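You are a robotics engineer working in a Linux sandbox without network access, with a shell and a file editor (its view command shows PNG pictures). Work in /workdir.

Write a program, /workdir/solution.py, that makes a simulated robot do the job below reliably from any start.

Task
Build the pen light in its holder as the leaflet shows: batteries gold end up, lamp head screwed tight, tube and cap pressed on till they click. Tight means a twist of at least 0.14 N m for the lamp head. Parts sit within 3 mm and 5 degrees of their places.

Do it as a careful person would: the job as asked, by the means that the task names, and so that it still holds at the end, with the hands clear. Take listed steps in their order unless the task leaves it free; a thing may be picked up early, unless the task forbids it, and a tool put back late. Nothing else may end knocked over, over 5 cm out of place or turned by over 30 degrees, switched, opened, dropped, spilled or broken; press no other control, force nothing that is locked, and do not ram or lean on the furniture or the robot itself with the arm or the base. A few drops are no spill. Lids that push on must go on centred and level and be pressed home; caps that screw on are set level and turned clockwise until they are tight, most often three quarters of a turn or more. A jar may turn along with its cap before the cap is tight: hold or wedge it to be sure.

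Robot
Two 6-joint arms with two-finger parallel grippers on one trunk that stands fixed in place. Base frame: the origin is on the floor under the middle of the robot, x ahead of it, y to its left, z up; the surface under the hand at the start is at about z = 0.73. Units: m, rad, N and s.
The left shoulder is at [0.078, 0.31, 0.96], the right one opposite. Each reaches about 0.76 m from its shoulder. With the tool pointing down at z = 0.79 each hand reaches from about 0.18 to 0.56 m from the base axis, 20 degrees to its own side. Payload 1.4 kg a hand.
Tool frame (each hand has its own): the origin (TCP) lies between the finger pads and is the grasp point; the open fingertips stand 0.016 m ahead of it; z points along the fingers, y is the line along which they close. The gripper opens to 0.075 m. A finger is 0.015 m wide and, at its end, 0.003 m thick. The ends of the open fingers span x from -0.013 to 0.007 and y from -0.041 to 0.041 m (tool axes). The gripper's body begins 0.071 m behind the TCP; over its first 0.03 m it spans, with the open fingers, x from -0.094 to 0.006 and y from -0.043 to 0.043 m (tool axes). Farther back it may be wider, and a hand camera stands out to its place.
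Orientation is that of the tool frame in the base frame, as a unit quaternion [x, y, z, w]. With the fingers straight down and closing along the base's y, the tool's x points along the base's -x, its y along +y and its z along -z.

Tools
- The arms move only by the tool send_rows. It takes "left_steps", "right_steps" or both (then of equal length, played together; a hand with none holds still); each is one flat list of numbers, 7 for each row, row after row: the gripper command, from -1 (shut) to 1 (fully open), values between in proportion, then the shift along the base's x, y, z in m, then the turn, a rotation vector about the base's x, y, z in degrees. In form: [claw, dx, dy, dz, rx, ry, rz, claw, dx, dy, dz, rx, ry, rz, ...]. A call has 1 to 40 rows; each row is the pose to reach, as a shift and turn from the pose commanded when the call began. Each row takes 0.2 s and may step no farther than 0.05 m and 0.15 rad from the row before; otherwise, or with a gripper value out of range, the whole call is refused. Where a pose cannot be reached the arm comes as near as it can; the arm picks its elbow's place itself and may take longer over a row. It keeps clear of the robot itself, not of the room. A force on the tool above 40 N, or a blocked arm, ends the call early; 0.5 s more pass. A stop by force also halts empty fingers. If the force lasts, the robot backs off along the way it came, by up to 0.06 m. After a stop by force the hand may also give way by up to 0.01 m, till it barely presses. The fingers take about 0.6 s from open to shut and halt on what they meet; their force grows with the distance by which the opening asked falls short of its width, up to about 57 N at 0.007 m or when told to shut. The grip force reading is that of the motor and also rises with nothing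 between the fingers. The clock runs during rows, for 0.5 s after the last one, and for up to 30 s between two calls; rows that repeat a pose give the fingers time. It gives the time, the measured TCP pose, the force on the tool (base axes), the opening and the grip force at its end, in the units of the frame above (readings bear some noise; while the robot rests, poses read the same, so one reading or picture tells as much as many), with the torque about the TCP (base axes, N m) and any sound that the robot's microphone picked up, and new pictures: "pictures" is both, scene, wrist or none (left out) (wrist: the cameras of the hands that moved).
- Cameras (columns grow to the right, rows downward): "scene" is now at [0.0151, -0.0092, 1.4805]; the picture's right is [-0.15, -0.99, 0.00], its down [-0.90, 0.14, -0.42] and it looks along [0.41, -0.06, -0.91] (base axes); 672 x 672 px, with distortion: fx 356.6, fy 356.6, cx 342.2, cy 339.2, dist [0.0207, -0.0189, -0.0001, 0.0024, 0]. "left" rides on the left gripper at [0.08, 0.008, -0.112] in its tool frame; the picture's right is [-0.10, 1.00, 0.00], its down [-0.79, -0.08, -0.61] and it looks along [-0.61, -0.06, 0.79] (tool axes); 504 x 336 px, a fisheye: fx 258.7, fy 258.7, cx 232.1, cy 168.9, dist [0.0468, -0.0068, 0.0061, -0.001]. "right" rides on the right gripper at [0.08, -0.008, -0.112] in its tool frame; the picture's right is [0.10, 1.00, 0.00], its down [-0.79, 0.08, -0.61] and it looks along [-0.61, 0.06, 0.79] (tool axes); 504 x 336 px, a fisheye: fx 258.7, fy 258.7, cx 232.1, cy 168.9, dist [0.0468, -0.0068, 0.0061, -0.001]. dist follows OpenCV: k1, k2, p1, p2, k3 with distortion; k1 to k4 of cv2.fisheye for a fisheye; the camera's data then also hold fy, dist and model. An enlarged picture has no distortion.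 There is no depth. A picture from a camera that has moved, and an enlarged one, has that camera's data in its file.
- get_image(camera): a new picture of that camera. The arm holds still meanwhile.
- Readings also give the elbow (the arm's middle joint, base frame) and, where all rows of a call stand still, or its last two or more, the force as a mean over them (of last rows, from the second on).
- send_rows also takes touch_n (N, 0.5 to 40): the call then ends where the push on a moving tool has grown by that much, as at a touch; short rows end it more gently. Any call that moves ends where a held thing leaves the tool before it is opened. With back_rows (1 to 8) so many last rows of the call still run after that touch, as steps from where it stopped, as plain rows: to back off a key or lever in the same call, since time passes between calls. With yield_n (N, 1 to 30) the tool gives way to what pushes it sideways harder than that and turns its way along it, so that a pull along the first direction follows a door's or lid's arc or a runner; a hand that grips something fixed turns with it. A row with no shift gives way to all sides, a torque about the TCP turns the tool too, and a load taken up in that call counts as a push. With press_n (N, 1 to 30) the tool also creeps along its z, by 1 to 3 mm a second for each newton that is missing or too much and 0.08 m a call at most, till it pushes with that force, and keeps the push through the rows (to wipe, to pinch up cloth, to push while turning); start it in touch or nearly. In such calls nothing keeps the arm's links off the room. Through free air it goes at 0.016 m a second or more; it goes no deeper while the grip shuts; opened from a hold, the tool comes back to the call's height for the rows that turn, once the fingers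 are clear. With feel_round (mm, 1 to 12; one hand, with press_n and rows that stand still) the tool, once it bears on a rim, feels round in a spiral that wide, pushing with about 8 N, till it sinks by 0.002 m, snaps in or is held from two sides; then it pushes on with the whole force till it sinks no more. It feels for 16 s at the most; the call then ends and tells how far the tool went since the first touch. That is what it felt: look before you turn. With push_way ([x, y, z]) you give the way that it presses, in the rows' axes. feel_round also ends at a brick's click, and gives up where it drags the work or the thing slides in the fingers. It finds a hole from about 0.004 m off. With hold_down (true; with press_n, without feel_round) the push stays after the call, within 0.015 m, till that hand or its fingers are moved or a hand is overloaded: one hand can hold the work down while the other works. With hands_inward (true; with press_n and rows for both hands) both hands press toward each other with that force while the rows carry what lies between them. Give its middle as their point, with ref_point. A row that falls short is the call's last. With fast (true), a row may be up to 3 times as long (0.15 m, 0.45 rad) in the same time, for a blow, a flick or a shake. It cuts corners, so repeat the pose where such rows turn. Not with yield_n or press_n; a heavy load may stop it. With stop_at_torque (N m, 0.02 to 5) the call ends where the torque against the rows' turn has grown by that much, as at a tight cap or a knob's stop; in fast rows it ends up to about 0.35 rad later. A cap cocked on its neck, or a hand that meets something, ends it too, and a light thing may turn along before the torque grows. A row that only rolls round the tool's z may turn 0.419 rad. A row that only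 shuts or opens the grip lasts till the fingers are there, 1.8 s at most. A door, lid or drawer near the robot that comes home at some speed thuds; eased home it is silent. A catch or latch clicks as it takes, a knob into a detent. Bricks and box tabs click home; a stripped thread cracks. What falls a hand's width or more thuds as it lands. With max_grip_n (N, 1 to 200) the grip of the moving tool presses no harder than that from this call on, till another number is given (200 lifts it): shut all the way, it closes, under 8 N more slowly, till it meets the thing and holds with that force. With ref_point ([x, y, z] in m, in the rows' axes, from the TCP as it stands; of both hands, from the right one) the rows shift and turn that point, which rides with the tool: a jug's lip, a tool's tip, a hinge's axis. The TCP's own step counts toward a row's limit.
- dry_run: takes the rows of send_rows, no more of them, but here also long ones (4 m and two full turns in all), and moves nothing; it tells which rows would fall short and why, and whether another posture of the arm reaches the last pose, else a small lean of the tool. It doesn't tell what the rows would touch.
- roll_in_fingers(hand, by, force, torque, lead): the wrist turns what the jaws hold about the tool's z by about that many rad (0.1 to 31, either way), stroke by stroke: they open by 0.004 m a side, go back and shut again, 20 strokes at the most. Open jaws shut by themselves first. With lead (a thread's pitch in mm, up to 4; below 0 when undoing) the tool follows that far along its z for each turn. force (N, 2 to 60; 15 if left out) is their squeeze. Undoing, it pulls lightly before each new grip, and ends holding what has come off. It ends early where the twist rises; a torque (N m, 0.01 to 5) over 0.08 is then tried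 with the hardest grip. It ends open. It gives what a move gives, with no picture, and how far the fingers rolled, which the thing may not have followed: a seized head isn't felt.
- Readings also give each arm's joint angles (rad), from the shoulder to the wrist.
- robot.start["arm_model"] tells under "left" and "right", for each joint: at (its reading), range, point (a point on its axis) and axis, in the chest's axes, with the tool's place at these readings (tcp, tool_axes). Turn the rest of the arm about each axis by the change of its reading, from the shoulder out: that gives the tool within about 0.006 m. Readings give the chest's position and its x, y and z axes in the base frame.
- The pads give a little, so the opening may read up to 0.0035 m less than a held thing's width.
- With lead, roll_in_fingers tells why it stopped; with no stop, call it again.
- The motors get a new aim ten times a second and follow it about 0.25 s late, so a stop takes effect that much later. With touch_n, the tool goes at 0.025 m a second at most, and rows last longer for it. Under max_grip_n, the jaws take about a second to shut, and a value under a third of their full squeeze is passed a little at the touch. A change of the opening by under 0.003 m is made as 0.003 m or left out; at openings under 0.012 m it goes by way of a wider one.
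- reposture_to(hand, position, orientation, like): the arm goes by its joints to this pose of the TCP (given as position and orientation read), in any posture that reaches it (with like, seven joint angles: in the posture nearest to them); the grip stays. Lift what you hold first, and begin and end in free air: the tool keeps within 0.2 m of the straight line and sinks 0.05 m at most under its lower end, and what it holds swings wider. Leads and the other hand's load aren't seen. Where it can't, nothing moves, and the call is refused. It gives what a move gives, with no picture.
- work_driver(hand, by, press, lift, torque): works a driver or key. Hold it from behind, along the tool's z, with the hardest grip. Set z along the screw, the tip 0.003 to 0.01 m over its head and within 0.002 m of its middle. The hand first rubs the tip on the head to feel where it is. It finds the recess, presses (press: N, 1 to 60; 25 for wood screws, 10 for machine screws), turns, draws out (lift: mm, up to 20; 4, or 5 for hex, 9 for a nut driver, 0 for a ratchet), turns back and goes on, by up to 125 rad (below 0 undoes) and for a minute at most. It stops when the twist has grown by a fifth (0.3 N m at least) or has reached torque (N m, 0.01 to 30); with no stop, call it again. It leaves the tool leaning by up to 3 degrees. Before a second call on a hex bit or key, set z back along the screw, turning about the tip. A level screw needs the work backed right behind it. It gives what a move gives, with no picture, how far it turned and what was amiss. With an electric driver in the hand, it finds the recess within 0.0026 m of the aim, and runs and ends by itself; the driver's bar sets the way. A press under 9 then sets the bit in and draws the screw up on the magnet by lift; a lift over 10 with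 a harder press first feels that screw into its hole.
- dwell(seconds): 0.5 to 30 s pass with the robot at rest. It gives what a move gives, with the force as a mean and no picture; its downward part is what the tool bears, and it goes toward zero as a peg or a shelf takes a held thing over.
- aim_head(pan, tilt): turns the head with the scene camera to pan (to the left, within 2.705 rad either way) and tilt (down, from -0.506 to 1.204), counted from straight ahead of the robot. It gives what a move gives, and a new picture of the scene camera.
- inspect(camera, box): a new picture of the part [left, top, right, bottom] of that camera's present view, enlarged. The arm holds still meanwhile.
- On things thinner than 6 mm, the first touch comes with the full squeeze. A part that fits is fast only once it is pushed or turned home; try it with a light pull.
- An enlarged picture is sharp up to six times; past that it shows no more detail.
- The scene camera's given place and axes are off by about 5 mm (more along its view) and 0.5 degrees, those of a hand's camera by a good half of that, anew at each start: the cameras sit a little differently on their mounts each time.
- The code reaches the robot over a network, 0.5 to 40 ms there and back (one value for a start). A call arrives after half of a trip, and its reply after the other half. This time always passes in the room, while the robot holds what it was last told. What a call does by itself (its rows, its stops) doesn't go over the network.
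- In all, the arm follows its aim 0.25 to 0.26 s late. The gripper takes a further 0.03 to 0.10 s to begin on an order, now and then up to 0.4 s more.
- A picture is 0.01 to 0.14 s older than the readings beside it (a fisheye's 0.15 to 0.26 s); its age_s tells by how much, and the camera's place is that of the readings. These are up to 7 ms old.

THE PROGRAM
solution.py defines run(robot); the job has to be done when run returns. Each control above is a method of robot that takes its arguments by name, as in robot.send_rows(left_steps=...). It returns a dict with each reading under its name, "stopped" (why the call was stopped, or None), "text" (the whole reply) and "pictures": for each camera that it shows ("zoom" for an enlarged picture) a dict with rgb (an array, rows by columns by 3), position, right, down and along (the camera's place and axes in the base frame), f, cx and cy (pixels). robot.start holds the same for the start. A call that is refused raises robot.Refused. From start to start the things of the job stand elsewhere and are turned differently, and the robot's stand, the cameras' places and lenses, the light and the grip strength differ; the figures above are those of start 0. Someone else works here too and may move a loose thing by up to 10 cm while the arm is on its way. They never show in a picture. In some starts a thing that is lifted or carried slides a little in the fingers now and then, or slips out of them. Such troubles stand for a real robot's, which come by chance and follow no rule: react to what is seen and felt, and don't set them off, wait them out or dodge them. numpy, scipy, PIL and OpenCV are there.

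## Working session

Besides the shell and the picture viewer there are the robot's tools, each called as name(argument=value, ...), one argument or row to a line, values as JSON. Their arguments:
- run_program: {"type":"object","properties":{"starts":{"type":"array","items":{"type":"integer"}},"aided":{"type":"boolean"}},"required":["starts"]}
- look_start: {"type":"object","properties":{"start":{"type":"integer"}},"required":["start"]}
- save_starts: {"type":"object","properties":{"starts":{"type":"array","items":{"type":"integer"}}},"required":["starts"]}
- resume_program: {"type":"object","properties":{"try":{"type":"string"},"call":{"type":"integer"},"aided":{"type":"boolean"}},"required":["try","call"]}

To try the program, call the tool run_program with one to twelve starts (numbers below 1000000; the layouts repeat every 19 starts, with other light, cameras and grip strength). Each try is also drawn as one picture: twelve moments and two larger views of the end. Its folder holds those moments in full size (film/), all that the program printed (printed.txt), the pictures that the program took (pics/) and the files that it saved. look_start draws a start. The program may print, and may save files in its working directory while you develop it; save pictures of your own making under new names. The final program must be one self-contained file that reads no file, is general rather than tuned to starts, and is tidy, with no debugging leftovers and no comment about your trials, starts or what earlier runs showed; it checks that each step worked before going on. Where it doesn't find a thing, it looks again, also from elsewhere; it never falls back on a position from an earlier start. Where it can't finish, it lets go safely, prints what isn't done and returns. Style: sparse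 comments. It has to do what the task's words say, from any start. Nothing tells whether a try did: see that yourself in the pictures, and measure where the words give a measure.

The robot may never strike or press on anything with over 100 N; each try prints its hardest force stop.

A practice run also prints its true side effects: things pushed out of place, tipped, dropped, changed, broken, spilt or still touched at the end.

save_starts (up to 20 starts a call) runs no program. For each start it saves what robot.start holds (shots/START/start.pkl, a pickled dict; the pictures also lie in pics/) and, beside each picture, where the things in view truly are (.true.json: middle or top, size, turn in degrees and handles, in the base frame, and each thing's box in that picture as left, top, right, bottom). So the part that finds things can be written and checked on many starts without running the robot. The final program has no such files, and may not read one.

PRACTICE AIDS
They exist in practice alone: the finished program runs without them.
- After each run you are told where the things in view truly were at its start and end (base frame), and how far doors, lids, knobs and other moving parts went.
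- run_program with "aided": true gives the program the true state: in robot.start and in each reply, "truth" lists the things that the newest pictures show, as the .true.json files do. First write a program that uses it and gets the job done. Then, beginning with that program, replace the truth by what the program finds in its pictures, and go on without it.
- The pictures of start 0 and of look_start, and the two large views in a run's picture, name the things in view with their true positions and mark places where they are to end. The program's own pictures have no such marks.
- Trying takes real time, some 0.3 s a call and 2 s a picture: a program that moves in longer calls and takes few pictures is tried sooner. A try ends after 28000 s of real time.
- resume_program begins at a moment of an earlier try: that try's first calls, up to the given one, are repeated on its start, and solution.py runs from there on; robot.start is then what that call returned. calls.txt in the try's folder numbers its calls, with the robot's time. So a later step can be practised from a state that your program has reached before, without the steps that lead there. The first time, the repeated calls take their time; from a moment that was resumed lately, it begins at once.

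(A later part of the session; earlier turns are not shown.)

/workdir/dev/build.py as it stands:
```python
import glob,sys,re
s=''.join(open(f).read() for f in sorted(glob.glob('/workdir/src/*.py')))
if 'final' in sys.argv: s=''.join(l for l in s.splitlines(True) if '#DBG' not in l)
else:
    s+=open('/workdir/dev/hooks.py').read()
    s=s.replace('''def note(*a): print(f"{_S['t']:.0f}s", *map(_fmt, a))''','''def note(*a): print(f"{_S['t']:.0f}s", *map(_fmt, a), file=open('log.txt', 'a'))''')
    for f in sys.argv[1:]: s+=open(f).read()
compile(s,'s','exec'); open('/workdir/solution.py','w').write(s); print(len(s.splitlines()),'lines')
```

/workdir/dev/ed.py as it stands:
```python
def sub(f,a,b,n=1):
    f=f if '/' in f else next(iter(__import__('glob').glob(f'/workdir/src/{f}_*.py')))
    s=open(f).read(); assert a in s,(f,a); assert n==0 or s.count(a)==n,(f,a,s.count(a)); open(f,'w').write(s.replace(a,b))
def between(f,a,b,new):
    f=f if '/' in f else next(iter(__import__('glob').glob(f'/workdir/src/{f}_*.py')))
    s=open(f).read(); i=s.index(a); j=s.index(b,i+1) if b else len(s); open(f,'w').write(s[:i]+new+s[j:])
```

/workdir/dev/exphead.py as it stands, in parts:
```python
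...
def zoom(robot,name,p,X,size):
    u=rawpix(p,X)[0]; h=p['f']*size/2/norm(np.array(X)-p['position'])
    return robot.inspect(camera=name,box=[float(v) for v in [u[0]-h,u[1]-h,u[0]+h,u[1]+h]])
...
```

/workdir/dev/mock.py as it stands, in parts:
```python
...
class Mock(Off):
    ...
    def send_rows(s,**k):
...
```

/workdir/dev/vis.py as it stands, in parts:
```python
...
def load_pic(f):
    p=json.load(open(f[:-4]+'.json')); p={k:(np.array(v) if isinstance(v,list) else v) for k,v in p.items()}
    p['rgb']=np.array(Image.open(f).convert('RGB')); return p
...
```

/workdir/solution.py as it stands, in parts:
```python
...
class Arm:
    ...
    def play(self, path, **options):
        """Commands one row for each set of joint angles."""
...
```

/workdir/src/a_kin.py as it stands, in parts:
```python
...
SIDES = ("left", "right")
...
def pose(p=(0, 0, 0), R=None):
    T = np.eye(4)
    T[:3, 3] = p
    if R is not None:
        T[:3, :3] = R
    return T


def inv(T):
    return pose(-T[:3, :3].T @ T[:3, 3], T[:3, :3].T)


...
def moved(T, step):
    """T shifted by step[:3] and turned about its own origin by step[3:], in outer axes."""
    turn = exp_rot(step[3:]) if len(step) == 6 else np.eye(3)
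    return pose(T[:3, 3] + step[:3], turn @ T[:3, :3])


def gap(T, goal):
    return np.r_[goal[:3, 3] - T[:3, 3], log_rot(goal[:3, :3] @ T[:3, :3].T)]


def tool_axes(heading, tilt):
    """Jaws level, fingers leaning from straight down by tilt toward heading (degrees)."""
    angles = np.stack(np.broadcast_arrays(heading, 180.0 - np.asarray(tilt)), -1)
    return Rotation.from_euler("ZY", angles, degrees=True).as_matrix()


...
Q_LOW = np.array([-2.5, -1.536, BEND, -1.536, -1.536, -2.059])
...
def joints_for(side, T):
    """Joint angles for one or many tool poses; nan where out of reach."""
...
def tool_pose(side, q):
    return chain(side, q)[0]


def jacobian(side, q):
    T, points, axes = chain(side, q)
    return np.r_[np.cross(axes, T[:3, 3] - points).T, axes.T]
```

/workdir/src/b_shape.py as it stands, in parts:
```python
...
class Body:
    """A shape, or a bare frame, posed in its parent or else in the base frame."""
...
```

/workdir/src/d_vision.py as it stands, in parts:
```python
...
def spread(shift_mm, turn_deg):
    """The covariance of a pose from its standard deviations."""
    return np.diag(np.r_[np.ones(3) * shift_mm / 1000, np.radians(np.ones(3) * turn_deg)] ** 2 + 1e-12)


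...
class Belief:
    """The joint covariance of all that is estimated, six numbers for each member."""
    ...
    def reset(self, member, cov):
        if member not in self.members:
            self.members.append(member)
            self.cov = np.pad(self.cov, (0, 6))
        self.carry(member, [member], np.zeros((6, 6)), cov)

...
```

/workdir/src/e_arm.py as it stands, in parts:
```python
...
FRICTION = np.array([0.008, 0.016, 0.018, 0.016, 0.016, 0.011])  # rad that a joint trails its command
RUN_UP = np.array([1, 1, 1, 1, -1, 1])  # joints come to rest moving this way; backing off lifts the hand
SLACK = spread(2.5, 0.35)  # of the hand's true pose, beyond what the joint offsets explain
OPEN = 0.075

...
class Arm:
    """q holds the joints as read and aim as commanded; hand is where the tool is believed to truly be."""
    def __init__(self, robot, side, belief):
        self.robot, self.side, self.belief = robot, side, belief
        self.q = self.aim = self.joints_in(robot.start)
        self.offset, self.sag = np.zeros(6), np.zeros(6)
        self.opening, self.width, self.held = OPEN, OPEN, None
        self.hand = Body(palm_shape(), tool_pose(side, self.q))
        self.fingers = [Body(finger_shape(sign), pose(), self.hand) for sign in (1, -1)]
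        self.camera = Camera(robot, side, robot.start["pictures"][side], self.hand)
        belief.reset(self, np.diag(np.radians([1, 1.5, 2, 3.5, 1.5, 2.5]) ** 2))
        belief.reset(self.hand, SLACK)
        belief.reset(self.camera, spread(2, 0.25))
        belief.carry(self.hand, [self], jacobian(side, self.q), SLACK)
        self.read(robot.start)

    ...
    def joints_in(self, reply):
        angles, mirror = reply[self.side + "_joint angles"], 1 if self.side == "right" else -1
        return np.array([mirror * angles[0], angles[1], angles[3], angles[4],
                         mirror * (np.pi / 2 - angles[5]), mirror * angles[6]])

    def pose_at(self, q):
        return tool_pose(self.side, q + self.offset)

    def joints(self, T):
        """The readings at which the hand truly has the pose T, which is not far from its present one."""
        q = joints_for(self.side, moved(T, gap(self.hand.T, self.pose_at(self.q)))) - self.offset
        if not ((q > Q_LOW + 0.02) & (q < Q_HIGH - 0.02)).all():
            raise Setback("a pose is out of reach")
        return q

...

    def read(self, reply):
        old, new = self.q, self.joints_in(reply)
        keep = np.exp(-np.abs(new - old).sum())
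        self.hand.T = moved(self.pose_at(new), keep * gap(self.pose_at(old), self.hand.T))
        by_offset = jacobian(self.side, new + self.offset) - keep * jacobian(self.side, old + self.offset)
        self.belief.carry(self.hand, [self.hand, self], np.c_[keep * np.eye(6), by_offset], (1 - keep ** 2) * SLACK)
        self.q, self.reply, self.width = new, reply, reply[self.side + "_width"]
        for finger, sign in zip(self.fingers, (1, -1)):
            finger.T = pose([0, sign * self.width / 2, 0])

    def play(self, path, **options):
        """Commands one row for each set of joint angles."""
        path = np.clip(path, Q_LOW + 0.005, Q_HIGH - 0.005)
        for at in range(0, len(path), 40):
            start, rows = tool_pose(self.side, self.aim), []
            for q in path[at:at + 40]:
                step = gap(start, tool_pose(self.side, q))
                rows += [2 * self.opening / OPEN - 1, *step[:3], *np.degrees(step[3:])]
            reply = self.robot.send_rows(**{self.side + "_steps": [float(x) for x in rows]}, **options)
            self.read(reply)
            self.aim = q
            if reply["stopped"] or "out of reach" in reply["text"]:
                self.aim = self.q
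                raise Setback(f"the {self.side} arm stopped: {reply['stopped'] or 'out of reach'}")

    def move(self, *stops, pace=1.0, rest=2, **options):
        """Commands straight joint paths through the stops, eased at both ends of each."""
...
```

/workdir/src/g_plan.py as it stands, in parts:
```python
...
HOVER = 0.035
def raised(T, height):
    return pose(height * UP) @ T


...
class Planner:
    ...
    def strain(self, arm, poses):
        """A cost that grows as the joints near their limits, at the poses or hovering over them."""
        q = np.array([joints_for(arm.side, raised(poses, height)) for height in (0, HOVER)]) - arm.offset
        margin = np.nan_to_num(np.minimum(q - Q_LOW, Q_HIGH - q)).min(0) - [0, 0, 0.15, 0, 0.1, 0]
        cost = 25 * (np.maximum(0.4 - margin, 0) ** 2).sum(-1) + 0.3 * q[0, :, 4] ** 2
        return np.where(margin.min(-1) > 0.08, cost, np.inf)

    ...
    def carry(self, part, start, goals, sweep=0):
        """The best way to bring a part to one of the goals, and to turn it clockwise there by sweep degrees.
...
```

```bash
cd /workdir && python3 - <<'E'
exec(open('dev/ed.py').read())
sub('e','''SLACK = spread(2.5, 0.35)  # of the hand's true pose, beyond what the joint offsets explain
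''','''BACKLASH = np.array([0.003, 0.001, 0.001, 0.002, 0.002, 0.002])
SLACK = spread(1.5, 0.25)  # of the hand's true pose, beyond what the arm's calibration explains
''')
between('e','        belief.reset(self, np.diag','        self.read(robot.start)','''        self.foot = Body(None, pose())
        belief.reset(self, np.diag(np.radians([0.7, 0.6, 0.8, 4, 1.5, 2.5]) ** 2))
        belief.reset(self.foot, spread([15, 12, 7], 0))
        belief.reset(self.camera, spread(2.5, 0.25))
        belief.reset(self.hand, SLACK)
        belief.carry(self.hand, [self.foot, self], np.c_[np.eye(6), jacobian(side, self.q)], SLACK)
''')
sub('e','return tool_pose(self.side, q + self.offset)','return self.foot.T @ tool_pose(self.side, q + self.offset)')
between('e','    def joints(self, T):','        if not ((q > Q_LOW','''    def readings_for(self, poses):
        return joints_for(self.side, inv(self.foot.T) @ poses) - self.offset

    def joints(self, T):
        """The readings at which the hand truly has the pose T, going by where it truly is now."""
        q = self.readings_for(moved(T, gap(self.hand.T, self.pose_at(self.q))))
''')
between('e','    def read(self, reply):','        self.q, self.reply','''    def read(self, reply, driven=0):
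        old, new = self.q, self.joints_in(reply)
        keep = np.exp(-np.abs(new - old).sum())
        self.hand.T = moved(self.pose_at(new), keep * gap(self.pose_at(old), self.hand.T))
        before, after = (jacobian(self.side, q + self.offset) for q in (old, new))
        weights = np.c_[keep * np.eye(6), (1 - keep) * np.eye(6), after - keep * before]
        noise = (1 - keep ** 2) * SLACK + after * (driven * BACKLASH) ** 2 @ after.T
        self.belief.carry(self.hand, [self.hand, self.foot, self], weights, noise)
''')
sub('e','            self.read(reply)\n','            self.read(reply, np.abs(path - self.q - self.sag).max(0) > FRICTION)\n')
sub('g','''q = np.array([joints_for(arm.side, raised(poses, height)) for height in (0, HOVER)]) - arm.offset''','''q = arm.readings_for(np.array([poses, raised(poses, HOVER)]))''')
E
python3 dev/build.py && python3 dev/mock.py
```

```text
1219 lines
95s down [0.1 0.0 -22.0 0.0 -0.0 0.0]
103s cpu 8
```

run_program(
  starts=[0],
)

```text
start 0: the program ran to its end; ended at 175 s after 102 calls; force stops 0; side effects: none; picture: runs/018_start0/film.png
truly, at the start (base frame, m): slim battery middle [0.447, 0.026, 0.757], turned -97.0 degrees; slim battery middle [0.443, -0.014, 0.757], turned -97.0 degrees; slim battery middle [0.438, -0.054, 0.757], turned -97.0 degrees; pink liner middle [0.33, -0.195, 0.78], turned -147.0 degrees; lamp head middle [0.513, 0.167, 0.748], turned -172.0 degrees; clear tube middle [0.607, 0.007, 0.747], turned 142.0 degrees; end cap middle [0.674, -0.224, 0.739], turned -150.0 degrees; battery block middle [0.443, -0.014, 0.739], turned -97.0 degrees; pen light grip middle [0.535, -0.15, 0.777], turned -90.0 degrees; blue liner middle [0.49, -0.38, 0.79], turned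 -90.0 degrees; small parcel middle [0.555, 0.32, 0.76], turned -6.0 degrees; peg block middle [0.535, -0.38, 0.744], turned -90.0 degrees
truly, at the end (base frame, m): slim battery middle [0.483, -0.076, 0.735], turned 156.0 degrees; slim battery middle [0.341, -0.143, 0.735], turned -56.0 degrees; slim battery middle [0.699, -0.087, 0.735], turned -67.0 degrees; pink liner middle [0.25, -0.22, 0.744], turned -71.0 degrees; lamp head middle [0.513, 0.167, 0.748], turned -172.0 degrees; clear tube middle [0.607, 0.007, 0.747], turned 142.0 degrees; end cap middle [0.674, -0.224, 0.739], turned -150.0 degrees; pen light grip middle [0.535, -0.15, 0.777], turned -90.0 degrees; battery block middle [0.438, -0.018, 0.739], turned -98.0 degrees; blue liner middle [0.49, -0.38, 0.79], turned -90.0 degrees; peg block middle [0.535, -0.38, 0.744], turned -90.0 degrees; small parcel middle [0.555, 0.32, 0.76], turned -6.0 degrees; leaflet middle [0.9, -0.077, 0.863], turned -88.0 degrees
~^^^^^^^^^^^^^^^^^^
  File "solution.py", line 1139, in load
    self.travel(arm, arm.joints(raised(self.grip.world @ seat, 0.025) @ inv(battery.T)))
    ~~~~~~~~~~~^^^^^^^^^^^^^^^^^^^^^^^^^^^^^^^^^^^^^^^^^^^^^^^^^^^^^^^^^^^^^^^^^^^^^^^^^
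  File "solution.py", line 1080, in travel
    arm.move(*stops, goal + arm.sag + FRICTION * np.sign(goal - before + 1e-3 * (goal - arm.q)))
    ~~~~~~~~^^^^^^^^^^^^^^^^^^^^^^^^^^^^^^^^^^^^^^^^^^^^^^^^^^^^^^^^^^^^^^^^^^^^^^^^^^^^^^^^^^^^
  File "solution.py", line 708, in move
    self.play(path[1:] + path[-1:] * rest, **options)
    ~~~~~~~~~^^^^^^^^^^^^^^^^^^^^^^^^^^^^^^^^^^^^^^^^
  File "solution.py", line 697, in play
    raise Setback(f"the {self.side} arm stopped: {reply['stopped'] or 'out of reach'}")
<run_path>.Setback: the right arm stopped: stopped in row 10 (right hand): the held thing left the tool; the commanded pose is now the measured one
```

```bash
cd /workdir && dev/l 0 | tail -n +9 | head -60
```

```text
10s    v9 l liner 0.91/1169 [-5.1 -6.0 6.2] chi 3 
10s    v10 r liner 0.90/1326 [-0.6 -39.2 -21.5] chi 11 
23s    v11 r ttery 0.94/348 [-10.1 11.0 -0.8] chi 6 
27s    v12 r ttery 0.90/78 [-0.9 1.0 -1.9] chi 2 
27s grasp error [-0.6 1.0 -3.6 -0.1 0.3 0.2]
30s    v13 r ttery 0.90/78 [-0.0 0.7 0.3] chi 0 
30s grasp error [2.0 3.4 1.0 0.6 -0.3 0.3]
32s    v14 r ttery 0.92/78 [-0.1 -0.1 -0.2] chi 0 
32s grasp error [-1.1 -0.9 -1.3 -0.1 0.4 0.0]
34s width 9.5mm
37s    v15 r ttery 1.00/73 [1.8 1.9 -0.3] chi 4 
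37s in hand [-2.3 0.2 1.0 -0.1 -3.0 0.0]
40s    v16 r ttery 0.99/138 1.00/73 [0.2 0.1 -0.2] chi 18 
40s    v17 l ttery 0.96/139 0.98/52 [-0.3 -0.4 0.3] chi 1 
40s   miss [16.2 0.5] above 26.2mm lean 0.20
42s   miss [1.5 -1.7] above 10.1mm lean 0.80
44s   miss [-1.0 0.9] above 3.9mm lean 0.70
46s   miss [0.8 0.7] above 5.1mm lean 0.70
48s   miss [-3.3 0.4] above 5.6mm lean 1.40
50s   miss [0.2 1.3] above -0.1mm lean 0.20
53s    v18 r ttery 0.99/126 1.00/73 [0.1 0.1 -0.1] chi 1 
53s    v19 l ttery 0.96/131 0.96/52 [-0.3 -0.3 0.5] chi 1 
53s   miss [-0.1 1.6] above 3.7mm lean 0.30
55s   miss [-0.8 0.3] above 5.3mm lean 0.70
57s   miss [-2.2 -0.6] above 5.0mm lean 1.20
59s   miss [2.3 0.8] above 0.4mm lean 0.30
61s   miss [-1.3 0.8] above 2.2mm lean 0.60
63s   miss [-1.6 1.3] above 3.2mm lean 0.70
69s entered [-0.1 0.8 5.4 0.3 0.0 -0.3]
71s down [1.1 0.6 -2.1 0.4 -0.8 -0.2]
80s    v20 s  0.99/145 [-0.0 0.0 -0.2] chi 2 
88s    v21 r ttery 0.94/255 [-4.9 0.1 -1.4] chi 10 
92s    v22 r ttery 0.90/78 [-1.4 0.9 0.6] chi 1 
92s grasp error [-4.0 -0.2 -7.2 -0.9 1.1 -0.0]
94s    v23 r ttery 0.90/78 [-0.6 -0.0 0.1] chi 0 
94s grasp error [-1.4 -0.5 -7.8 -0.6 0.7 0.2]
97s    v24 r ttery 0.88/78 [0.1 -0.2 0.1] chi 0 
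97s grasp error [-1.4 -2.1 -3.4 -0.3 0.2 -0.2]
101s width 9.7mm
104s    v25 r ttery 1.00/63 [3.3 4.2 2.8] chi 13 
104s in hand [-5.6 0.4 -2.0 -0.5 -2.6 0.1]
107s    v26 r ttery 0.63/125 0.89/63 [0.1 0.1 -0.2] chi 38 
107s    v27 l ttery 0.86/139 0.75/52 [-0.8 -0.5 1.1] chi 3 
107s   miss [17.8 2.0] above 24.5mm lean 0.50
109s   miss [4.2 2.2] above 2.4mm lean 0.40
112s   miss [-4.0 -1.4] above 4.5mm lean 1.20
114s   miss [-6.5 -2.6] above 2.0mm lean 1.60
116s   miss [0.2 1.9] above 2.7mm lean 0.20
118s   miss [0.3 1.6] above 3.6mm lean 0.30
120s    v28 r ttery 1.00/108 0.95/40 [0.0 -0.0 -0.0] chi 10 
120s    v29 l ttery 0.86/117 1.00/27 [0.4 0.1 -0.7] chi 2 
120s   miss [4.8 5.3] above -0.2mm lean 1.10
122s   miss [0.5 -2.0] above 5.0mm lean 0.50
124s   miss [0.4 -0.2] above 5.0mm lean 0.40
127s   miss [-2.2 1.0] above 6.0mm lean 0.90
129s   miss [-2.4 0.2] above -1.0mm lean 0.50
131s   miss [3.9 2.0] above 2.1mm lean 0.30
137s entered [1.8 0.7 2.2 0.2 -0.4 0.0]
139s down [5.1 0.7 -0.5 0.7 -1.7 -0.2]
149s    v30 s  0.98/145 [-0.0 0.1 0.1] chi 3 
```

```bash
cd /workdir && cat > dev/replay.py <<'E'
# replay.py RUN : G = the run's program, R = a robot that repeats its replies
import os,sys
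exec(open('/workdir/dev/off.py').read().split("if __name__")[0])
class Done(BaseException): pass
class Replay:
    class Refused(Exception): pass
    def __init__(s,d,stop=10**9):
        s.d=d; f=open(d+'/replies.pkl','rb'); s.start=pickle.load(f); s.L=[]; s.i=0; s.stop=stop; s.z=sorted(glob.glob(d+'/pics/*zoom.png'),key=lambda f:int(os.path.basename(f).split('_')[0])); s.k=0
        try:
            while 1: s.L.append(pickle.load(f))
        except EOFError: pass
    def __getattr__(s,name):
        def call(**k):
            if s.i>=min(len(s.L),s.stop) or s.L[s.i][0]!=name: raise Done()
            r=s.L[s.i][2]; s.i+=1
            for c,p in r['pictures'].items():
                if c=='zoom': p['rgb']=load_pic(s.z[s.k])['rgb']; s.k+=1
                else: p['rgb']=load_pic(sorted(glob.glob(s.d+f'/pics/*{c}.png'))[1])['rgb']
            return r
        return call
def load(n,own=True):
    d=sorted(glob.glob(f'/workdir/runs/*_start{n}'))[-1] if '_' not in str(n) else f'/workdir/runs/{n}'
    G={}; f=(d if own else '/workdir')+'/solution.py'; exec(compile(open(f).read(),f,'exec'),G)
    os.makedirs('/workdir/tmp/rep',exist_ok=True); os.chdir('/workdir/tmp/rep'); os.system('rm -f /workdir/tmp/rep/*')
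    return G,Replay(d)
def go(G,R):
    try: G['run'](R)
    except Done: pass
I=lambda q: ' '.join(f'{v:4.0f}' for v in np.array(q)*1e3)
E
cat > tmp/t.py <<'E'
exec(open('/workdir/dev/replay.py').read())
G,R=load(0); A=G['Arm']; play=A.play; ru=A.run_up
def p(s,path,**k):
    q0=s.q; play(s,path,**k)
    if 38<G['_S']['t']<72: print(f"{G['_S']['t']:.0f}",len(path),'dq',I(s.q-q0),'| aim-q',I(s.aim-s.q),'| back',I((np.array(path)-q0)[np.argmin(np.array(path)@G['RUN_UP'])]),'| sag',I(s.sag))
A.play=p; R.stop=50; go(G,R)
E
python3 tmp/t.py
```

```text
40 11 dq -289  124 -581  482  -15    3 | aim-q   -9   32  -32   19   -9   12 | back -290   57 -591  485  -13    6 | sag    0    4   -5   -1    5   -2
42 8 dq   -4   33   10  -61   -2    0 | aim-q    3   28   19    5  -11   11 | back  -30   13  -22 -103   34  -25 | sag    0    4   -5   -1    5   -2
44 8 dq   -7    5   16  -19    0    4 | aim-q    7   27   11   16  -11    9 | back  -30  -15  -25  -50   36  -24 | sag   -3    9   -0   -8    5   -0
46 8 dq   -2   -2   -2    8    9   -2 | aim-q    0   12   -3    8  -15    0 | back   -2   10   -5  -31   42   -2 | sag   -2   10   -5   -2    5   -2
48 7 dq   -1    0    0  -14   -2    0 | aim-q   -1   10   -5   20  -10   -2 | back   -2   10   -5  -41   36   -2 | sag   -2   10   -5   -6    3   -2
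50 8 dq    3   13   -3   16   -5   -3 | aim-q    9   16   13   14  -13   12 | back  -18  -18  -42  -17   30  -27 | sag   -2   10   -5    1    5   -2
53 8 dq    4   -2   -9    2   -2    5 | aim-q    7   10   23   10  -12   10 | back  -18  -39  -37  -35   33  -21 | sag    0    3   -5   -1    4    1
55 8 dq    0   -2   -2   -2    5    0 | aim-q   -1   -1    4   12  -10   -1 | back   -1   -3    2  -37   42   -1 | sag   -1   -3    2   -5    4   -1
57 7 dq   -2    0    2   -7    7   -2 | aim-q    1   -3    0   22  -15    1 | back   -1   -3    2  -33   39   -1 | sag   -1   -3    2   -4    5   -1
59 8 dq    7    2   12    7  -17    4 | aim-q    6    8   12   16  -10   10 | back  -17  -37  -27  -24   20  -22 | sag   -1   -3    2    3    2   -1
61 8 dq   -4   -2   -2  -10    5   -4 | aim-q    9    6   10   24  -13   14 | back  -25  -43  -44  -33   39  -26 | sag   -2   -6   -3    1    5   -1
63 8 dq   -1   -2    0    0    0   -2 | aim-q    1   -7   -7   26   -7    4 | back    0   -9   -7  -22   40    2 | sag    0   -9   -7    6    4    2
66 8 dq    8    2  -15   22   -2   12 | aim-q    4    4   23    9   -8    7 | back  -18  -41  -44  -16   37  -17 | sag    0   -9   -7    9    7    2
69 15 dq   -5    2   -2    2    4   -1 | aim-q    2   25    3   -4    4   -1 | back   -3  -11    1   -2    8   -2 | sag   -3  -11    1   -2    8   -2
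71 7 dq    0  -11   51  -54   -2   -2 | aim-q   -2   36   42  -57   -0  -12 | back   -2   25   93 -111   -2  -14 | sag   -3  -11    1   -2    8   -2
```

```bash
cd /workdir && cat dev/exp3.py dev/exp4.py | cut -c1-220; cat dev/an3.py
```

```text
def run(robot):
    R=B(robot,'right'); R.claw=-1
    rng=np.random.default_rng(0)
    T0=pose([.53,-.1,.92],tool_axes(60,50)); R.go(T0); q0=joints_for('right',T0)
    D=np.array([.009,.02,.02,.02,.016,.015])
    for k in range(8):
        q=q0+rng.normal(size=6)*.015
        R.send([tool_pose('right',q)]+[tool_pose('right',q+D*np.array([1,1,-1,1,-1,1])*a*(-1)**i) for i,a in enumerate(np.linspace(2.2,.8,12))]+[tool_pose('right',q)],'dither')
    S=np.array([1,1,-1,1,-1,1])
    for k in range(8):
        q=q0+rng.normal(size=6)*.015
        R.send([tool_pose('right',q+D*a*S) for a in [0,-2.2,-2.2,0,.5,1]],'oneside')
    R.go(pose([.25,-.5,.92],tool_axes(-20,20)))
    R.go(pose([.33,-.5,.77],tool_axes(-20,30)),'above',hold=2)
    R.line([0,0,-.05],25,'touch',touch_n=4)
    R.line([0,0,0],4,'still')
    for k in range(5): R.line([0,0,-.006],2,'push',hold=4)
    R.line([0,0,.05],10,'back',hold=4)
    R.line([0,0,-.018],4,'near',hold=4)
    R.line([0,0,0],15,'press',press_n=12,push_way=[0,0,-1])
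    R.line([0,0,0],4,'still')
    R.line([0,0,.03],6,'back',hold=4)
    pickle.dump(R.log,open('log.pkl','wb'))
K=np.array([80,80,80,10,10,10.])
def run(robot):
    R=B(robot,'right'); L=B(robot,'left')
    sc=robot.aim_head(pan=0,tilt=0.95)['pictures']['scene']
    L.go(pose([.32,.2,.97],tool_axes(0,0)))
    R.go(pose([.35,-.12,1.02],tool_axes(90,55)))
    p=robot.get_image(camera='right')['pictures']['right']
    zoom(robot,'right',p,[.34,.2,1.06],.3)
    zoom(robot,'right',p,[.35,.2,1.01],.15)
    L.go(pose([.32,.2,.97],tool_axes(90,0)))
    zoom(robot,'right',p,[.32,.2,1.04],.22)
    L.go(pose([.27,.46,.97],tool_axes(0,0)))
    for c in [1,0,-.7,-1]:
        R.claw=c; R.go(pose([.33,-.3,.95],tool_axes(0,-5)),hold=3); robot.inspect(camera='right',box=[100,70,370,336])
    R.claw=.4
    def look(A,p,h,t,X):
        T=pose(p,tool_axes(h,t)); A.go(moved(T,np.array([-.02,0,.95-p[2]]))); A.go(T)
        robot.inspect(camera=A.side,box=[142,30,322,210]); zoom(robot,'scene',sc,X,.12)
        A.go(moved(T,np.array([-.02,0,.95-p[2]])))
    zoom(robot,'scene',sc,[.535,-.15,.78],.14)
    look(R,[.535,-.15,.85],70,40,[.535,-.15,.81])
    look(R,[.50,-.16,.87],20,12,[.535,-.15,.81])
    look(R,[.66,-.227,.77],10,45,[.674,-.224,.74])
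    look(R,[.33,-.195,.86],70,45,[.33,-.195,.81])
    R.claw=-1
    R.go(pose([.38,-.62,.92],tool_axes(-45,45)))
    R.go(pose([.38,-.62,.77],tool_axes(-45,45)),'above')
    R.line([0,0,-.045],8,'down')
    q=R.q; J=jacobian('right',q)
    for F in [3,6,10,15,20,25,30,0]:
        r=R.goq(q+J.T@np.array([0,0,-F,0,0,0])/K,'F%d'%F,hold=3)
        if F in (3,20): zoom(robot,'scene',sc,[.36,-.6,.8],.3)
        if r['stopped']: break
    R.line([0,0,.05],6,'back',hold=4)
    pickle.dump(R.log,open('log.pkl','wb'))
    np.set_printoptions(precision=1,suppress=True,linewidth=200)
    for tag,T,r in R.log:
        if not tag: continue
        q=joints_for('right',reading(r,'right')); w=np.r_[r['right_ft_force'],r['right_ft_torque']]
        print(tag,1000*T[:3,3],1000*np.array(r['right_position']),w[:3],'dq',(1000*(joints_for('right',T)-q)).round().astype(int),'tau',(jacobian('right',q).T@w).round(2).tolist(),extra(r))
import sys; sys.path.insert(0,'.')
from solution import *
np.set_printoptions(precision=1,suppress=True,linewidth=200)
for n,d in enumerate(sys.argv[1:]):
    log=pickle.load(open(d+'/log.pkl','rb'))
    for t in ['dither','oneside']:
        E=np.array([1000*(joints_for('right',T)-joints_for('right',reading(r,'right'))) for tag,T,r in log if tag==t])
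        G=np.array([1000*gap(T,reading(r,'right')) for tag,T,r in log if tag==t])
        print(t,E.mean(0),E.std(0),'cart',G.mean(0)[:3],G.std(0)[:3])
    if n<2:
      for tag,T,r in log[18:]:
        q=joints_for('right',reading(r,'right')); w=np.r_[r.get('right_mean force',r['right_ft_force']),r['right_ft_torque']]
        print(tag,r['time'],1000*T[:3,3],1000*np.array(r['right_position']),w[:3],'q',(1000*q).round().astype(int),'tau',(jacobian('right',q).T@w).round(2).tolist(),extra(r))
```

```bash
cd /workdir && cat > dev/exp8.py <<'E'

def _run(robot):
    A = [Arm(robot, s, Belief()) for s in SIDES]; rng = np.random.default_rng(0); out = []; D = np.array([.009, .02, .02, .02, .016, .015])
    def send(tag, paths):
        k = {}
        for a, P in zip(A, paths):
            T = tool_pose(a.side, a.aim); k[a.side + '_steps'] = [float(x) for q in P for g in [gap(T, tool_pose(a.side, q))] for x in [1, *g[:3], *np.degrees(g[3:])]]
        r = robot.send_rows(**k)
        for a, P in zip(A, paths):
            q0, a0 = a.q, a.aim; a.aim = P[-1]; a.q = a.joints_in(r); out.append((tag, a.side, q0, a0, np.array(P), a.q))
    Q = [joints_for('left', pose([.55, .3, .93], tool_axes(0, 42))), joints_for('right', pose([.5, -.15, .9], tool_axes(20, 25)))]
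    for a, q in zip(A, Q): a.move(q)
    for tag, prof in dict(jump=[-2.2, -2.2, -2.2, 1], old=[0, -2.2, -2.2, 0, .5, 1], ramp=[-2, -4, -4, -2.3, -.7, 1], big=[-2.5, -5, -5, -2, 1],
                          dither=[a * (-1) ** i for i, a in enumerate(np.linspace(2.0, .8, 12))] + [0]).items():
        for k in range(9):
            c = [q + rng.normal(size=6) * .004 for q in Q]
            send(tag, [[x + D * RUN_UP * p for p in [0] + prof] for x in c])
    for tag, n in (('pulse', 1), ('step', 3)):
        for amp in (.9, 1.1, 1.3, 1.5, 1.7, 2.0):
            for sg in (1, 1, 1, -1, -1, -1):
                send((tag, amp, sg), [[a.q] + [a.q + D * RUN_UP * amp * sg] * n + [a.q] for a in A])
    _pk.dump(out, open('cal.pkl', 'wb'))
E
python3 dev/build.py dev/exp8.py && python3 dev/mock.py
```

```text
1241 lines
6s cpu 0
Traceback (most recent call last):
  File "/workdir/solution.py", line 1217, in run
    try: _run(_Robot(robot))
         ~~~~^^^^^^^^^^^^^^^
  File "/workdir/solution.py", line 1236, in _run
    send(tag, [[x + D * RUN_UP * p for p in [0] + prof] for x in c])
    ~~~~^^^^^^^^^^^^^^^^^^^^^^^^^^^^^^^^^^^^^^^^^^^^^^^^^^^^^^^^^^^^
  File "/workdir/solution.py", line 1227, in send
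    r = robot.send_rows(**k)
  File "/workdir/solution.py", line 1205, in call
    r = getattr(s.r, name)(**k); _S['t'] = r.get('time', _S['t'])
  File "/workdir/dev/mock.py", line 15, in send_rows
    T=moved(T0,np.r_[r[1:4],np.radians(r[4:])]); g=gap(P,T); P=T; assert norm(g[:3])<=.05 and norm(g[3:])<=.15 and abs(r[0])<=1,g
                                                                         ^^^^^^^^^^^^^^^^^^^^^^^^^^^^^^^^^^^^^^^^^^^^^^^^^^^^^^
AssertionError: [-0.   0.  -0.1 -0.   0.2 -0. ]
```

run_program(
  starts=[0],
)

```text
start 0: the program ran to its end; ended at 6 s after 3 calls; force stops 0; side effects: none; picture: runs/019_start0/film.png
truly, at the start (base frame, m): slim battery middle [0.447, 0.026, 0.757], turned -97.0 degrees; slim battery middle [0.443, -0.014, 0.757], turned -97.0 degrees; slim battery middle [0.438, -0.054, 0.757], turned -97.0 degrees; pink liner middle [0.33, -0.195, 0.78], turned -147.0 degrees; lamp head middle [0.513, 0.167, 0.748], turned -172.0 degrees; clear tube middle [0.607, 0.007, 0.747], turned 142.0 degrees; end cap middle [0.674, -0.224, 0.739], turned -150.0 degrees; battery block middle [0.443, -0.014, 0.739], turned -97.0 degrees; pen light grip middle [0.535, -0.15, 0.777], turned -90.0 degrees; blue liner middle [0.49, -0.38, 0.79], turned -90.0 degrees; small parcel middle [0.555, 0.32, 0.76], turned -6.0 degrees; peg block middle [0.535, -0.38, 0.744], turned -90.0 degrees
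truly, at the end (base frame, m): slim battery middle [0.447, 0.026, 0.757], turned -97.0 degrees; slim battery middle [0.443, -0.014, 0.757], turned -97.0 degrees; slim battery middle [0.438, -0.054, 0.757], turned -97.0 degrees; pink liner middle [0.33, -0.195, 0.78], turned -147.0 degrees; lamp head middle [0.513, 0.167, 0.748], turned -172.0 degrees; clear tube middle [0.607, 0.007, 0.747], turned 142.0 degrees; end cap middle [0.674, -0.224, 0.739], turned -150.0 degrees; pen light grip middle [0.535, -0.15, 0.777], turned -90.0 degrees; small parcel middle [0.555, 0.32, 0.76], turned -6.0 degrees; battery block middle [0.443, -0.014, 0.739], turned -97.0 degrees; blue liner middle [0.49, -0.38, 0.79], turned -90.0 degrees; peg block middle [0.535, -0.38, 0.744], turned -90.0 degrees; small parcel middle [0.765, 0.29, 0.76], turned -82.0 degrees; leaflet middle [0.9, -0.077, 0.863], turned -88.0 degrees; paper tape roll middle [0.92, 0.395, 0.737], turned -83.0 degrees
Traceback (most recent call last):
  File "solution.py", line 1217, in run
    try: _run(_Robot(robot))
         ~~~~^^^^^^^^^^^^^^^
  File "solution.py", line 1236, in _run
    send(tag, [[x + D * RUN_UP * p for p in [0] + prof] for x in c])
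    ~~~~^^^^^^^^^^^^^^^^^^^^^^^^^^^^^^^^^^^^^^^^^^^^^^^^^^^^^^^^^^^^
  File "solution.py", line 1227, in send
    r = robot.send_rows(**k)
  File "solution.py", line 1205, in call
    r = getattr(s.r, name)(**k); _S['t'] = r.get('time', _S['t'])
Refused: row 5 steps farther than a row can; nothing moved
```

```bash
cd /workdir && cat > dev/an12.py <<'E'
exec(open('/workdir/dev/replay.py').read())
L=pickle.load(open(sorted(glob.glob('runs/*_start0'))[-1]+'/cal.pkl','rb'))
for s in SIDES:
    for t in ('jump','old','ramp','big','dither'):
        E=np.array([P[-1]-q for tag,sd,q0,a0,P,q in L if tag==t and sd==s]); q=[l[5] for l in L if l[1]==s][0]; print(s,t,I(E.mean(0)),E.std(0)*1e3,(E@jacobian(s,q)[:3].T).std(0)*1e3)
    for t in ('pulse','step'):
        for amp in (.9,1.1,1.3,1.5,1.7,2.0):
            E=np.array([(q-q0)*RUN_UP for tag,sd,q0,a0,P,q in L if tag[:2]==(t,amp) and sd==s]); print(t,amp,' | '.join(' '.join(f'{v:.0f}' for v in e*1e3+0.) for e in E.T[:5]))
E
python3 dev/an12.py
```

```text
Traceback (most recent call last):
  File "/workdir/dev/an12.py", line 2, in <module>
    L=pickle.load(open(sorted(glob.glob('runs/*_start0'))[-1]+'/cal.pkl','rb'))
                  ~~~~^^^^^^^^^^^^^^^^^^^^^^^^^^^^^^^^^^^^^^^^^^^^^^^^^^^^^^^^
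FileNotFoundError: [Errno 2] No such file or directory: 'runs/019_start0/cal.pkl'
```

```bash
cd /workdir && python3 - <<'E'
exec(open('dev/ed.py').read())
sub('dev/exp8.py',"def _run(robot):\n","def _run(robot):\n    RUN_UP = np.array([1, 1, -1, 1, -1, 1])\n")
sub('dev/exp8.py',"""            send(tag, [[x + D * RUN_UP * p for p in [0] + prof] for x in c])
""","""            send(tag, [[x + D * RUN_UP * p for p in [0] + prof] for x in c])
        for k in range(9):
            W = np.array([0, 0, 0, 1, 1, 0]); c = [np.where(W, q + rng.normal(size=6) * .004, a.q) for q, a in zip(Q, A)]
            send(tag + 'w', [[x + W * D * RUN_UP * p for p in [0] + prof] for x in c])
""")
sub('dev/an12.py',"for t in ('jump','old','ramp','big','dither'):","for t in [a+b for b in ('','w') for a in ('jump','old','ramp','big','dither')]:")
sub('dev/an12.py',"for s in SIDES:","RUN_UP=np.array([1,1,-1,1,-1,1])\nfor s in SIDES:")
E
python3 dev/build.py dev/exp8.py && python3 dev/mock.py
```

```text
1245 lines
564s cpu 0
```

run_program(
  starts=[0],
)

```text
start 0: the program ran to its end; ended at 292 s after 164 calls; force stops 0; side effects: none; picture: runs/020_start0/film.png
truly, at the start (base frame, m): slim battery middle [0.447, 0.026, 0.757], turned -97.0 degrees; slim battery middle [0.443, -0.014, 0.757], turned -97.0 degrees; slim battery middle [0.438, -0.054, 0.757], turned -97.0 degrees; pink liner middle [0.33, -0.195, 0.78], turned -147.0 degrees; lamp head middle [0.513, 0.167, 0.748], turned -172.0 degrees; clear tube middle [0.607, 0.007, 0.747], turned 142.0 degrees; end cap middle [0.674, -0.224, 0.739], turned -150.0 degrees; battery block middle [0.443, -0.014, 0.739], turned -97.0 degrees; pen light grip middle [0.535, -0.15, 0.777], turned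 -90.0 degrees; blue liner middle [0.49, -0.38, 0.79], turned -90.0 degrees; small parcel middle [0.555, 0.32, 0.76], turned -6.0 degrees; peg block middle [0.535, -0.38, 0.744], turned -90.0 degrees
truly, at the end (base frame, m): slim battery middle [0.447, 0.026, 0.757], turned -97.0 degrees; slim battery middle [0.443, -0.014, 0.757], turned -97.0 degrees; slim battery middle [0.438, -0.054, 0.757], turned -97.0 degrees; pink liner middle [0.33, -0.195, 0.78], turned -147.0 degrees; lamp head middle [0.513, 0.167, 0.748], turned -172.0 degrees; clear tube middle [0.607, 0.007, 0.747], turned 142.0 degrees; end cap middle [0.674, -0.224, 0.739], turned -150.0 degrees; small parcel middle [0.555, 0.32, 0.76], turned -6.0 degrees; pen light grip middle [0.535, -0.15, 0.777], turned -90.0 degrees; battery block middle [0.443, -0.014, 0.739], turned -97.0 degrees; blue liner middle [0.49, -0.38, 0.79], turned -90.0 degrees; peg block middle [0.535, -0.38, 0.744], turned -90.0 degrees; small parcel middle [0.765, 0.29, 0.76], turned -82.0 degrees
```

```bash
cd /workdir && python3 dev/an12.py | sed 's/-0\b/0/g'
```

```text
left jump    7   23  -20   24  -17   21 [2.  3.6 3.9 4.  2.3 2.5] [1.  0.8 0.8]
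left old    8   23  -23   23  -17   18 [1.2 1.9 4.3 3.1 1.8 3.3] [0.6 0.7 1.1]
left ramp    7   22  -26   25  -23   21 [2.2 1.4 5.1 3.8 2.2 1.8] [0.9 1.  1.1]
left big    4   22  -28   31  -24   24 [3.5 2.9 6.2 5.4 3.4 3.6] [1.  1.6 1.3]
left dither    1   -2   0   -5    1    2 [0.9 3.7 3.3 3.4 2.6 2.9] [0.5 0.5 2.2]
left jumpw    0   0    0   24  -21   0 [0.9 0.6 1.3 5.1 2.7 0.9] [0.9 0.3 0.6]
left oldw    0    0    0   25  -16    0 [1.3 0.  1.4 4.7 1.6 0.6] [0.9 0.6 0.6]
left rampw    0    0    0   25  -19   0 [1.3 0.  1.3 3.5 1.5 1.3] [0.8 0.6 0.6]
left bigw    1    0   0   24  -25   0 [1.3 0.  0.6 4.2 2.9 1.3] [0.9 0.6 0.6]
left ditherw    0    0    0   -5    2   0 [2.  0.  0.  2.4 1.5 0.7] [0.5 1.2 0.3]
pulse 0.9 2 -2 0 -2 2 2 | 0 0 0 0 0 0 | 0 0 0 -3 0 0 | 0 0 0 0 0 0 | 2 0 0 -2 0 2
pulse 1.1 0 -2 2 -2 -2 0 | 0 0 0 0 0 0 | 0 0 2 -2 0 0 | 0 0 2 0 0 0 | 0 0 0 -2 0 0
pulse 1.3 0 0 0 0 0 -2 | 0 0 0 0 0 0 | 0 0 2 0 0 -2 | 0 0 0 0 0 -2 | 0 0 0 0 0 0
pulse 1.5 0 0 0 -1 0 0 | 0 0 0 0 0 0 | 0 0 0 -5 -7 -9 | 2 0 2 -2 -3 -6 | 0 2 0 -2 0 0
pulse 1.7 3 0 -2 -1 1 0 | 1 0 0 0 0 0 | 2 0 0 -9 -4 -10 | 6 0 1 -3 -2 -7 | 2 1 0 -1 0 0
pulse 2.0 0 4 -2 -2 0 -3 | 4 5 4 0 0 0 | 0 2 3 -9 -3 -12 | 0 2 3 -8 -4 -5 | 3 2 0 -4 -1 -4
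step 0.9 0 0 0 0 0 0 | 0 0 0 0 0 0 | 0 0 0 -2 -2 0 | 0 0 0 -2 0 0 | 0 0 0 0 0 0
step 1.1 0 2 1 0 0 -1 | 1 0 2 0 -2 0 | 0 0 2 -2 -7 -14 | 2 0 0 0 -2 -7 | 0 0 2 -2 -3 -4
step 1.3 1 4 2 -2 -2 -3 | 4 2 5 0 0 0 | 7 0 7 -17 -19 -14 | 11 5 9 -7 -11 -7 | 4 5 3 -3 -4 -3
step 1.5 0 1 0 -1 -2 -2 | 5 9 7 0 0 0 | 7 12 7 -11 -17 -14 | 9 9 7 -9 -12 -9 | 2 3 2 -4 -3 -4
step 1.7 5 4 0 0 -2 -5 | 12 9 9 0 -4 -2 | 14 5 4 -20 -24 -19 | 16 7 5 -16 -17 -12 | 9 9 7 -2 -5 -5
step 2.0 2 7 3 -5 -7 -4 | 18 15 18 -5 -7 -4 | 12 16 19 -21 -23 -21 | 12 19 21 -16 -14 -17 | 10 12 7 -10 -14 -12
right jump    8   25  -21   23  -15   16 [ 2.3  3.3 11.   7.1  2.3  1.9] [1.9 1.  2.5]
right old    8   22  -25   19  -14   14 [1.6 3.4 7.  4.4 2.7 2.1] [1.3 0.5 2.6]
right ramp    6   25  -27   25  -16   18 [2.2 3.5 5.8 4.4 1.4 1.9] [1.1 1.  1.3]
right big    5   24  -24   28  -20   20 [0.7 2.8 4.4 4.8 2.5 3.6] [1.1 0.6 1. ]
right dither   -1   -4   -4    0    3   -4 [2.5 3.  3.2 2.4 0.8 1.8] [0.5 1.2 1.7]
right jumpw    0    0    0   21  -15   0 [1.1 0.  0.9 3.5 2.4 1.3] [0.9 0.5 0.4]
right oldw    0    0    0   17  -13    0 [0.6 0.6 0.3 3.6 1.3 0. ] [0.8 0.5 0.4]
right rampw    0    0    0   21  -17   0 [1.1 0.  1.1 4.4 1.8 0.8] [1.2 0.5 0.5]
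right bigw    0    0    0   24  -19   -1 [1.1 0.  1.1 4.5 2.1 1.6] [1.  0.6 0.4]
right ditherw    0    0    0   -3    1    0 [1.4 0.  1.3 2.2 0.6 0.9] [0.6 0.6 0.4]
pulse 0.9 3 0 -2 0 0 0 | 0 0 0 0 0 0 | 2 -2 0 0 2 0 | 1 -1 1 -1 1 0 | 2 0 0 0 0 0
pulse 1.1 0 0 0 -1 0 0 | 0 0 0 0 0 0 | -2 0 2 -2 2 -2 | 0 4 0 0 0 -2 | 0 1 -1 -2 0 -2
pulse 1.3 1 4 3 -1 0 -2 | 0 0 0 0 0 0 | 0 2 0 -7 0 -4 | 4 7 1 -5 -2 -3 | 0 2 5 -2 0 0
pulse 1.5 0 0 0 0 0 0 | 0 0 0 0 1 0 | 2 0 0 -9 -5 -16 | 3 0 2 -5 -7 -7 | 4 2 1 -1 -2 0
pulse 1.7 0 0 2 0 0 1 | 0 0 0 0 0 2 | 2 0 2 -16 -10 -4 | 2 7 7 -13 -8 -2 | 2 3 4 -4 -3 0
pulse 2.0 2 0 2 0 -2 2 | 0 0 0 0 0 2 | 0 0 2 -18 -14 -19 | 5 0 5 -12 -9 -13 | 5 5 5 -5 -7 -3
step 0.9 -2 -2 0 -3 2 1 | 0 0 0 0 0 0 | 0 0 0 0 0 0 | 0 1 0 0 0 -1 | 3 2 2 -6 -3 -4
step 1.1 2 -3 1 -1 0 1 | 0 0 0 0 0 0 | 9 0 5 -2 0 -5 | 12 3 11 -2 0 -5 | 4 2 1 -5 -3 -2
step 1.3 2 0 0 0 -2 -1 | 2 0 1 0 0 0 | 9 5 5 -21 -19 -8 | 14 12 14 -18 -17 -14 | 9 8 7 -8 -7 -7
step 1.5 1 0 2 -2 0 -3 | 11 1 0 0 0 0 | 15 2 0 -12 -11 -5 | 12 9 9 -13 -10 -9 | 8 9 9 -9 -9 -8
step 1.7 0 3 2 -5 -2 -2 | 2 0 7 0 0 -2 | 5 2 12 -19 -16 -24 | 12 13 14 -20 -15 -18 | 8 9 11 -13 -12 -9
step 2.0 4 5 9 -5 -4 -3 | 13 7 8 -5 0 -2 | 3 14 14 -28 -24 -30 | 14 18 24 -23 -19 -22 | 13 12 15 -13 -14 -9
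```

```bash
cd /workdir && python3 - <<'E'
exec(open('dev/ed.py').read())
sub('dev/an12.py',"RUN_UP=np","""R=Replay(sorted(glob.glob('runs/*_start0'))[-1]); RS=[r for n,k,r in R.L][-len(L)//2:]; print(RS[5]['left_orientation'],RS[5]['left_position'],RS[5]['left_elbow'],RS[5]['left_joint angles'])
qq=lambda r,s: joints_for(s,pose(r[s+'_position'],Rotation.from_quat(r[s+'_orientation']).as_matrix()))
E=np.array([qq(RS[i//2],l[1])-l[5] for i,l in enumerate(L)]); print(E.mean(0)*1e3,E.std(0)*1e3)
L=[(l[0],l[1],qq(RS[max(i//2-1,0)],l[1]),l[3],l[4],qq(RS[i//2],l[1])) for i,l in enumerate(L)]
RUN_UP=np""")
sub('dev/an12.py',"for t in ('pulse','step'):","for t in ('pulse',):")
E
python3 dev/an12.py | sed 's/-0\b/0/g'
```

```text
[0.004, 0.932, 0.0, 0.362] [0.5502, 0.3004, 0.9309] [0.1781, 0.3, 1.205] [0.0, 0.379, 0.0, 1.702, 0.321, 1.574, 0.007]
[0.1  0.1 0.2  0.2 0.  0.1] [0.7 0.8 1.4 1.6 1.1 1. ]
left jump    7   23  -21   25  -17   21 [2.3 3.7 4.1 4.1 1.9 2.2] [1.  1.  0.9]
left old    8   22  -23   24  -18   17 [1.1 2.  3.9 3.2 1.9 3.2] [0.5 0.6 1.1]
left ramp    8   22  -25   25  -24   21 [2.  1.7 5.8 4.9 2.6 1.7] [0.8 1.  0.9]
left big    4   22  -28   31  -24   24 [3.4 3.5 6.9 6.5 3.4 3.7] [1.  1.5 1.3]
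left dither    0   -2   -1   -4    1    1 [0.7 3.8 3.1 2.9 2.4 3.4] [0.5 0.3 2. ]
left jumpw    0   0    0   25  -21   0 [1.3 0.9 1.6 5.4 3.  1. ] [0.8 0.3 0.5]
left oldw    0   -1    0   25  -16   0 [1.1 0.4 1.7 4.6 2.1 0.9] [0.9 0.5 0.6]
left rampw    0    0   0   26  -19   -1 [1.5 0.6 1.4 3.4 2.3 1.4] [0.8 0.4 0.7]
left bigw    1    1   -1   26  -24   -1 [1.4 0.6 1.9 4.7 2.8 1.1] [0.9 0.5 0.6]
left ditherw    0   -1    1   -6    2   0 [1.8 0.6 1.  2.8 1.9 0.6] [0.5 1.1 0.3]
pulse 0.9 0 -1 0 0 0 1 | 0 0 0 -1 0 0 | 0 0 0 -3 0 0 | 0 0 0 -1 0 0 | 0 0 0 1 -1 1
pulse 1.1 1 -2 1 -2 -1 0 | 0 0 1 0 -2 1 | -1 0 2 1 -4 3 | 0 0 4 1 -5 3 | 0 0 0 0 0 0
pulse 1.3 -1 1 0 0 -1 0 | 0 0 0 0 0 0 | 0 0 0 0 0 -2 | 0 0 0 0 0 -2 | 0 0 1 0 0 0
pulse 1.5 -1 1 0 -3 1 -1 | 0 0 0 0 0 -1 | -2 -1 1 -6 -5 -11 | -2 0 3 -4 -3 -5 | -1 1 2 -4 2 0
pulse 1.7 3 0 -2 -2 2 0 | 2 0 1 0 -1 1 | 4 0 0 -7 -5 -9 | 8 0 -1 -1 -4 -6 | 4 0 -1 -2 0 -1
pulse 2.0 1 2 0 -2 -1 -2 | 4 5 3 0 0 0 | -1 3 0 -9 -2 -12 | 0 3 1 -9 -2 -6 | 3 3 0 -4 -3 -2
right jump    8   25  -21   23  -15   16 [ 2.2  3.  11.1  7.2  2.6  2.4] [2.  1.  2.5]
right old    8   22  -24   18  -13   14 [1.4 3.2 7.  5.  3.  2.7] [1.1 0.5 2.6]
right ramp    6   25  -27   26  -16   18 [2.3 3.  4.5 3.1 1.7 2. ] [1.  0.9 1.2]
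right big    6   24  -24   27  -20   20 [1.  1.9 4.3 4.2 2.8 4. ] [1.2 0.6 0.9]
right dither   -1   -4   -3   0    3   -3 [2.2 2.8 3.3 2.8 1.  2. ] [0.5 0.9 1.6]
right jumpw    0   0    0   21  -16   0 [1.1 0.4 1.1 3.3 2.6 1. ] [0.9 0.4 0.4]
right oldw    0    0    1   16  -13   0 [1.1 0.9 1.5 4.5 1.4 0.8] [0.9 0.6 0.6]
right rampw    0   0    1   20  -17    0 [1.2 0.9 2.1 3.7 1.9 1.2] [1.2 0.5 0.6]
right bigw    1   0    1   23  -19   0 [1.  0.8 1.5 4.6 2.  1.4] [0.9 0.5 0.4]
right ditherw    0   0    1   -4    1    1 [1.4 0.5 1.3 1.9 1.2 1.2] [0.5 0.6 0.3]
pulse 0.9 3 1 -1 0 0 0 | 0 -1 0 0 1 0 | 2 -2 0 0 2 0 | 1 -1 0 0 1 0 | -2 0 -1 0 3 0
pulse 1.1 0 0 0 -2 0 -1 | -1 -1 0 1 0 0 | -2 -2 0 2 2 -2 | -1 1 0 3 1 -2 | -3 2 -2 -1 0 -3
pulse 1.3 1 4 4 -1 0 -3 | 1 -1 1 -1 1 0 | 3 -3 2 -11 0 -2 | 6 2 2 -8 -1 -3 | 0 3 5 0 0 -2
pulse 1.5 1 0 0 1 0 0 | 0 1 -1 0 -1 2 | 1 1 -1 -7 -9 -12 | 3 3 -1 -6 -8 -6 | 5 4 2 -2 -2 -1
pulse 1.7 -1 0 1 1 0 1 | 3 -1 -2 2 0 1 | 4 -1 -4 -12 -10 -2 | 6 7 1 -10 -9 -1 | 1 2 4 -3 -5 0
pulse 2.0 3 -1 2 0 -1 1 | 1 0 0 0 0 0 | 1 -1 1 -17 -14 -20 | 7 0 6 -11 -11 -13 | 7 4 7 -6 -6 -3
```

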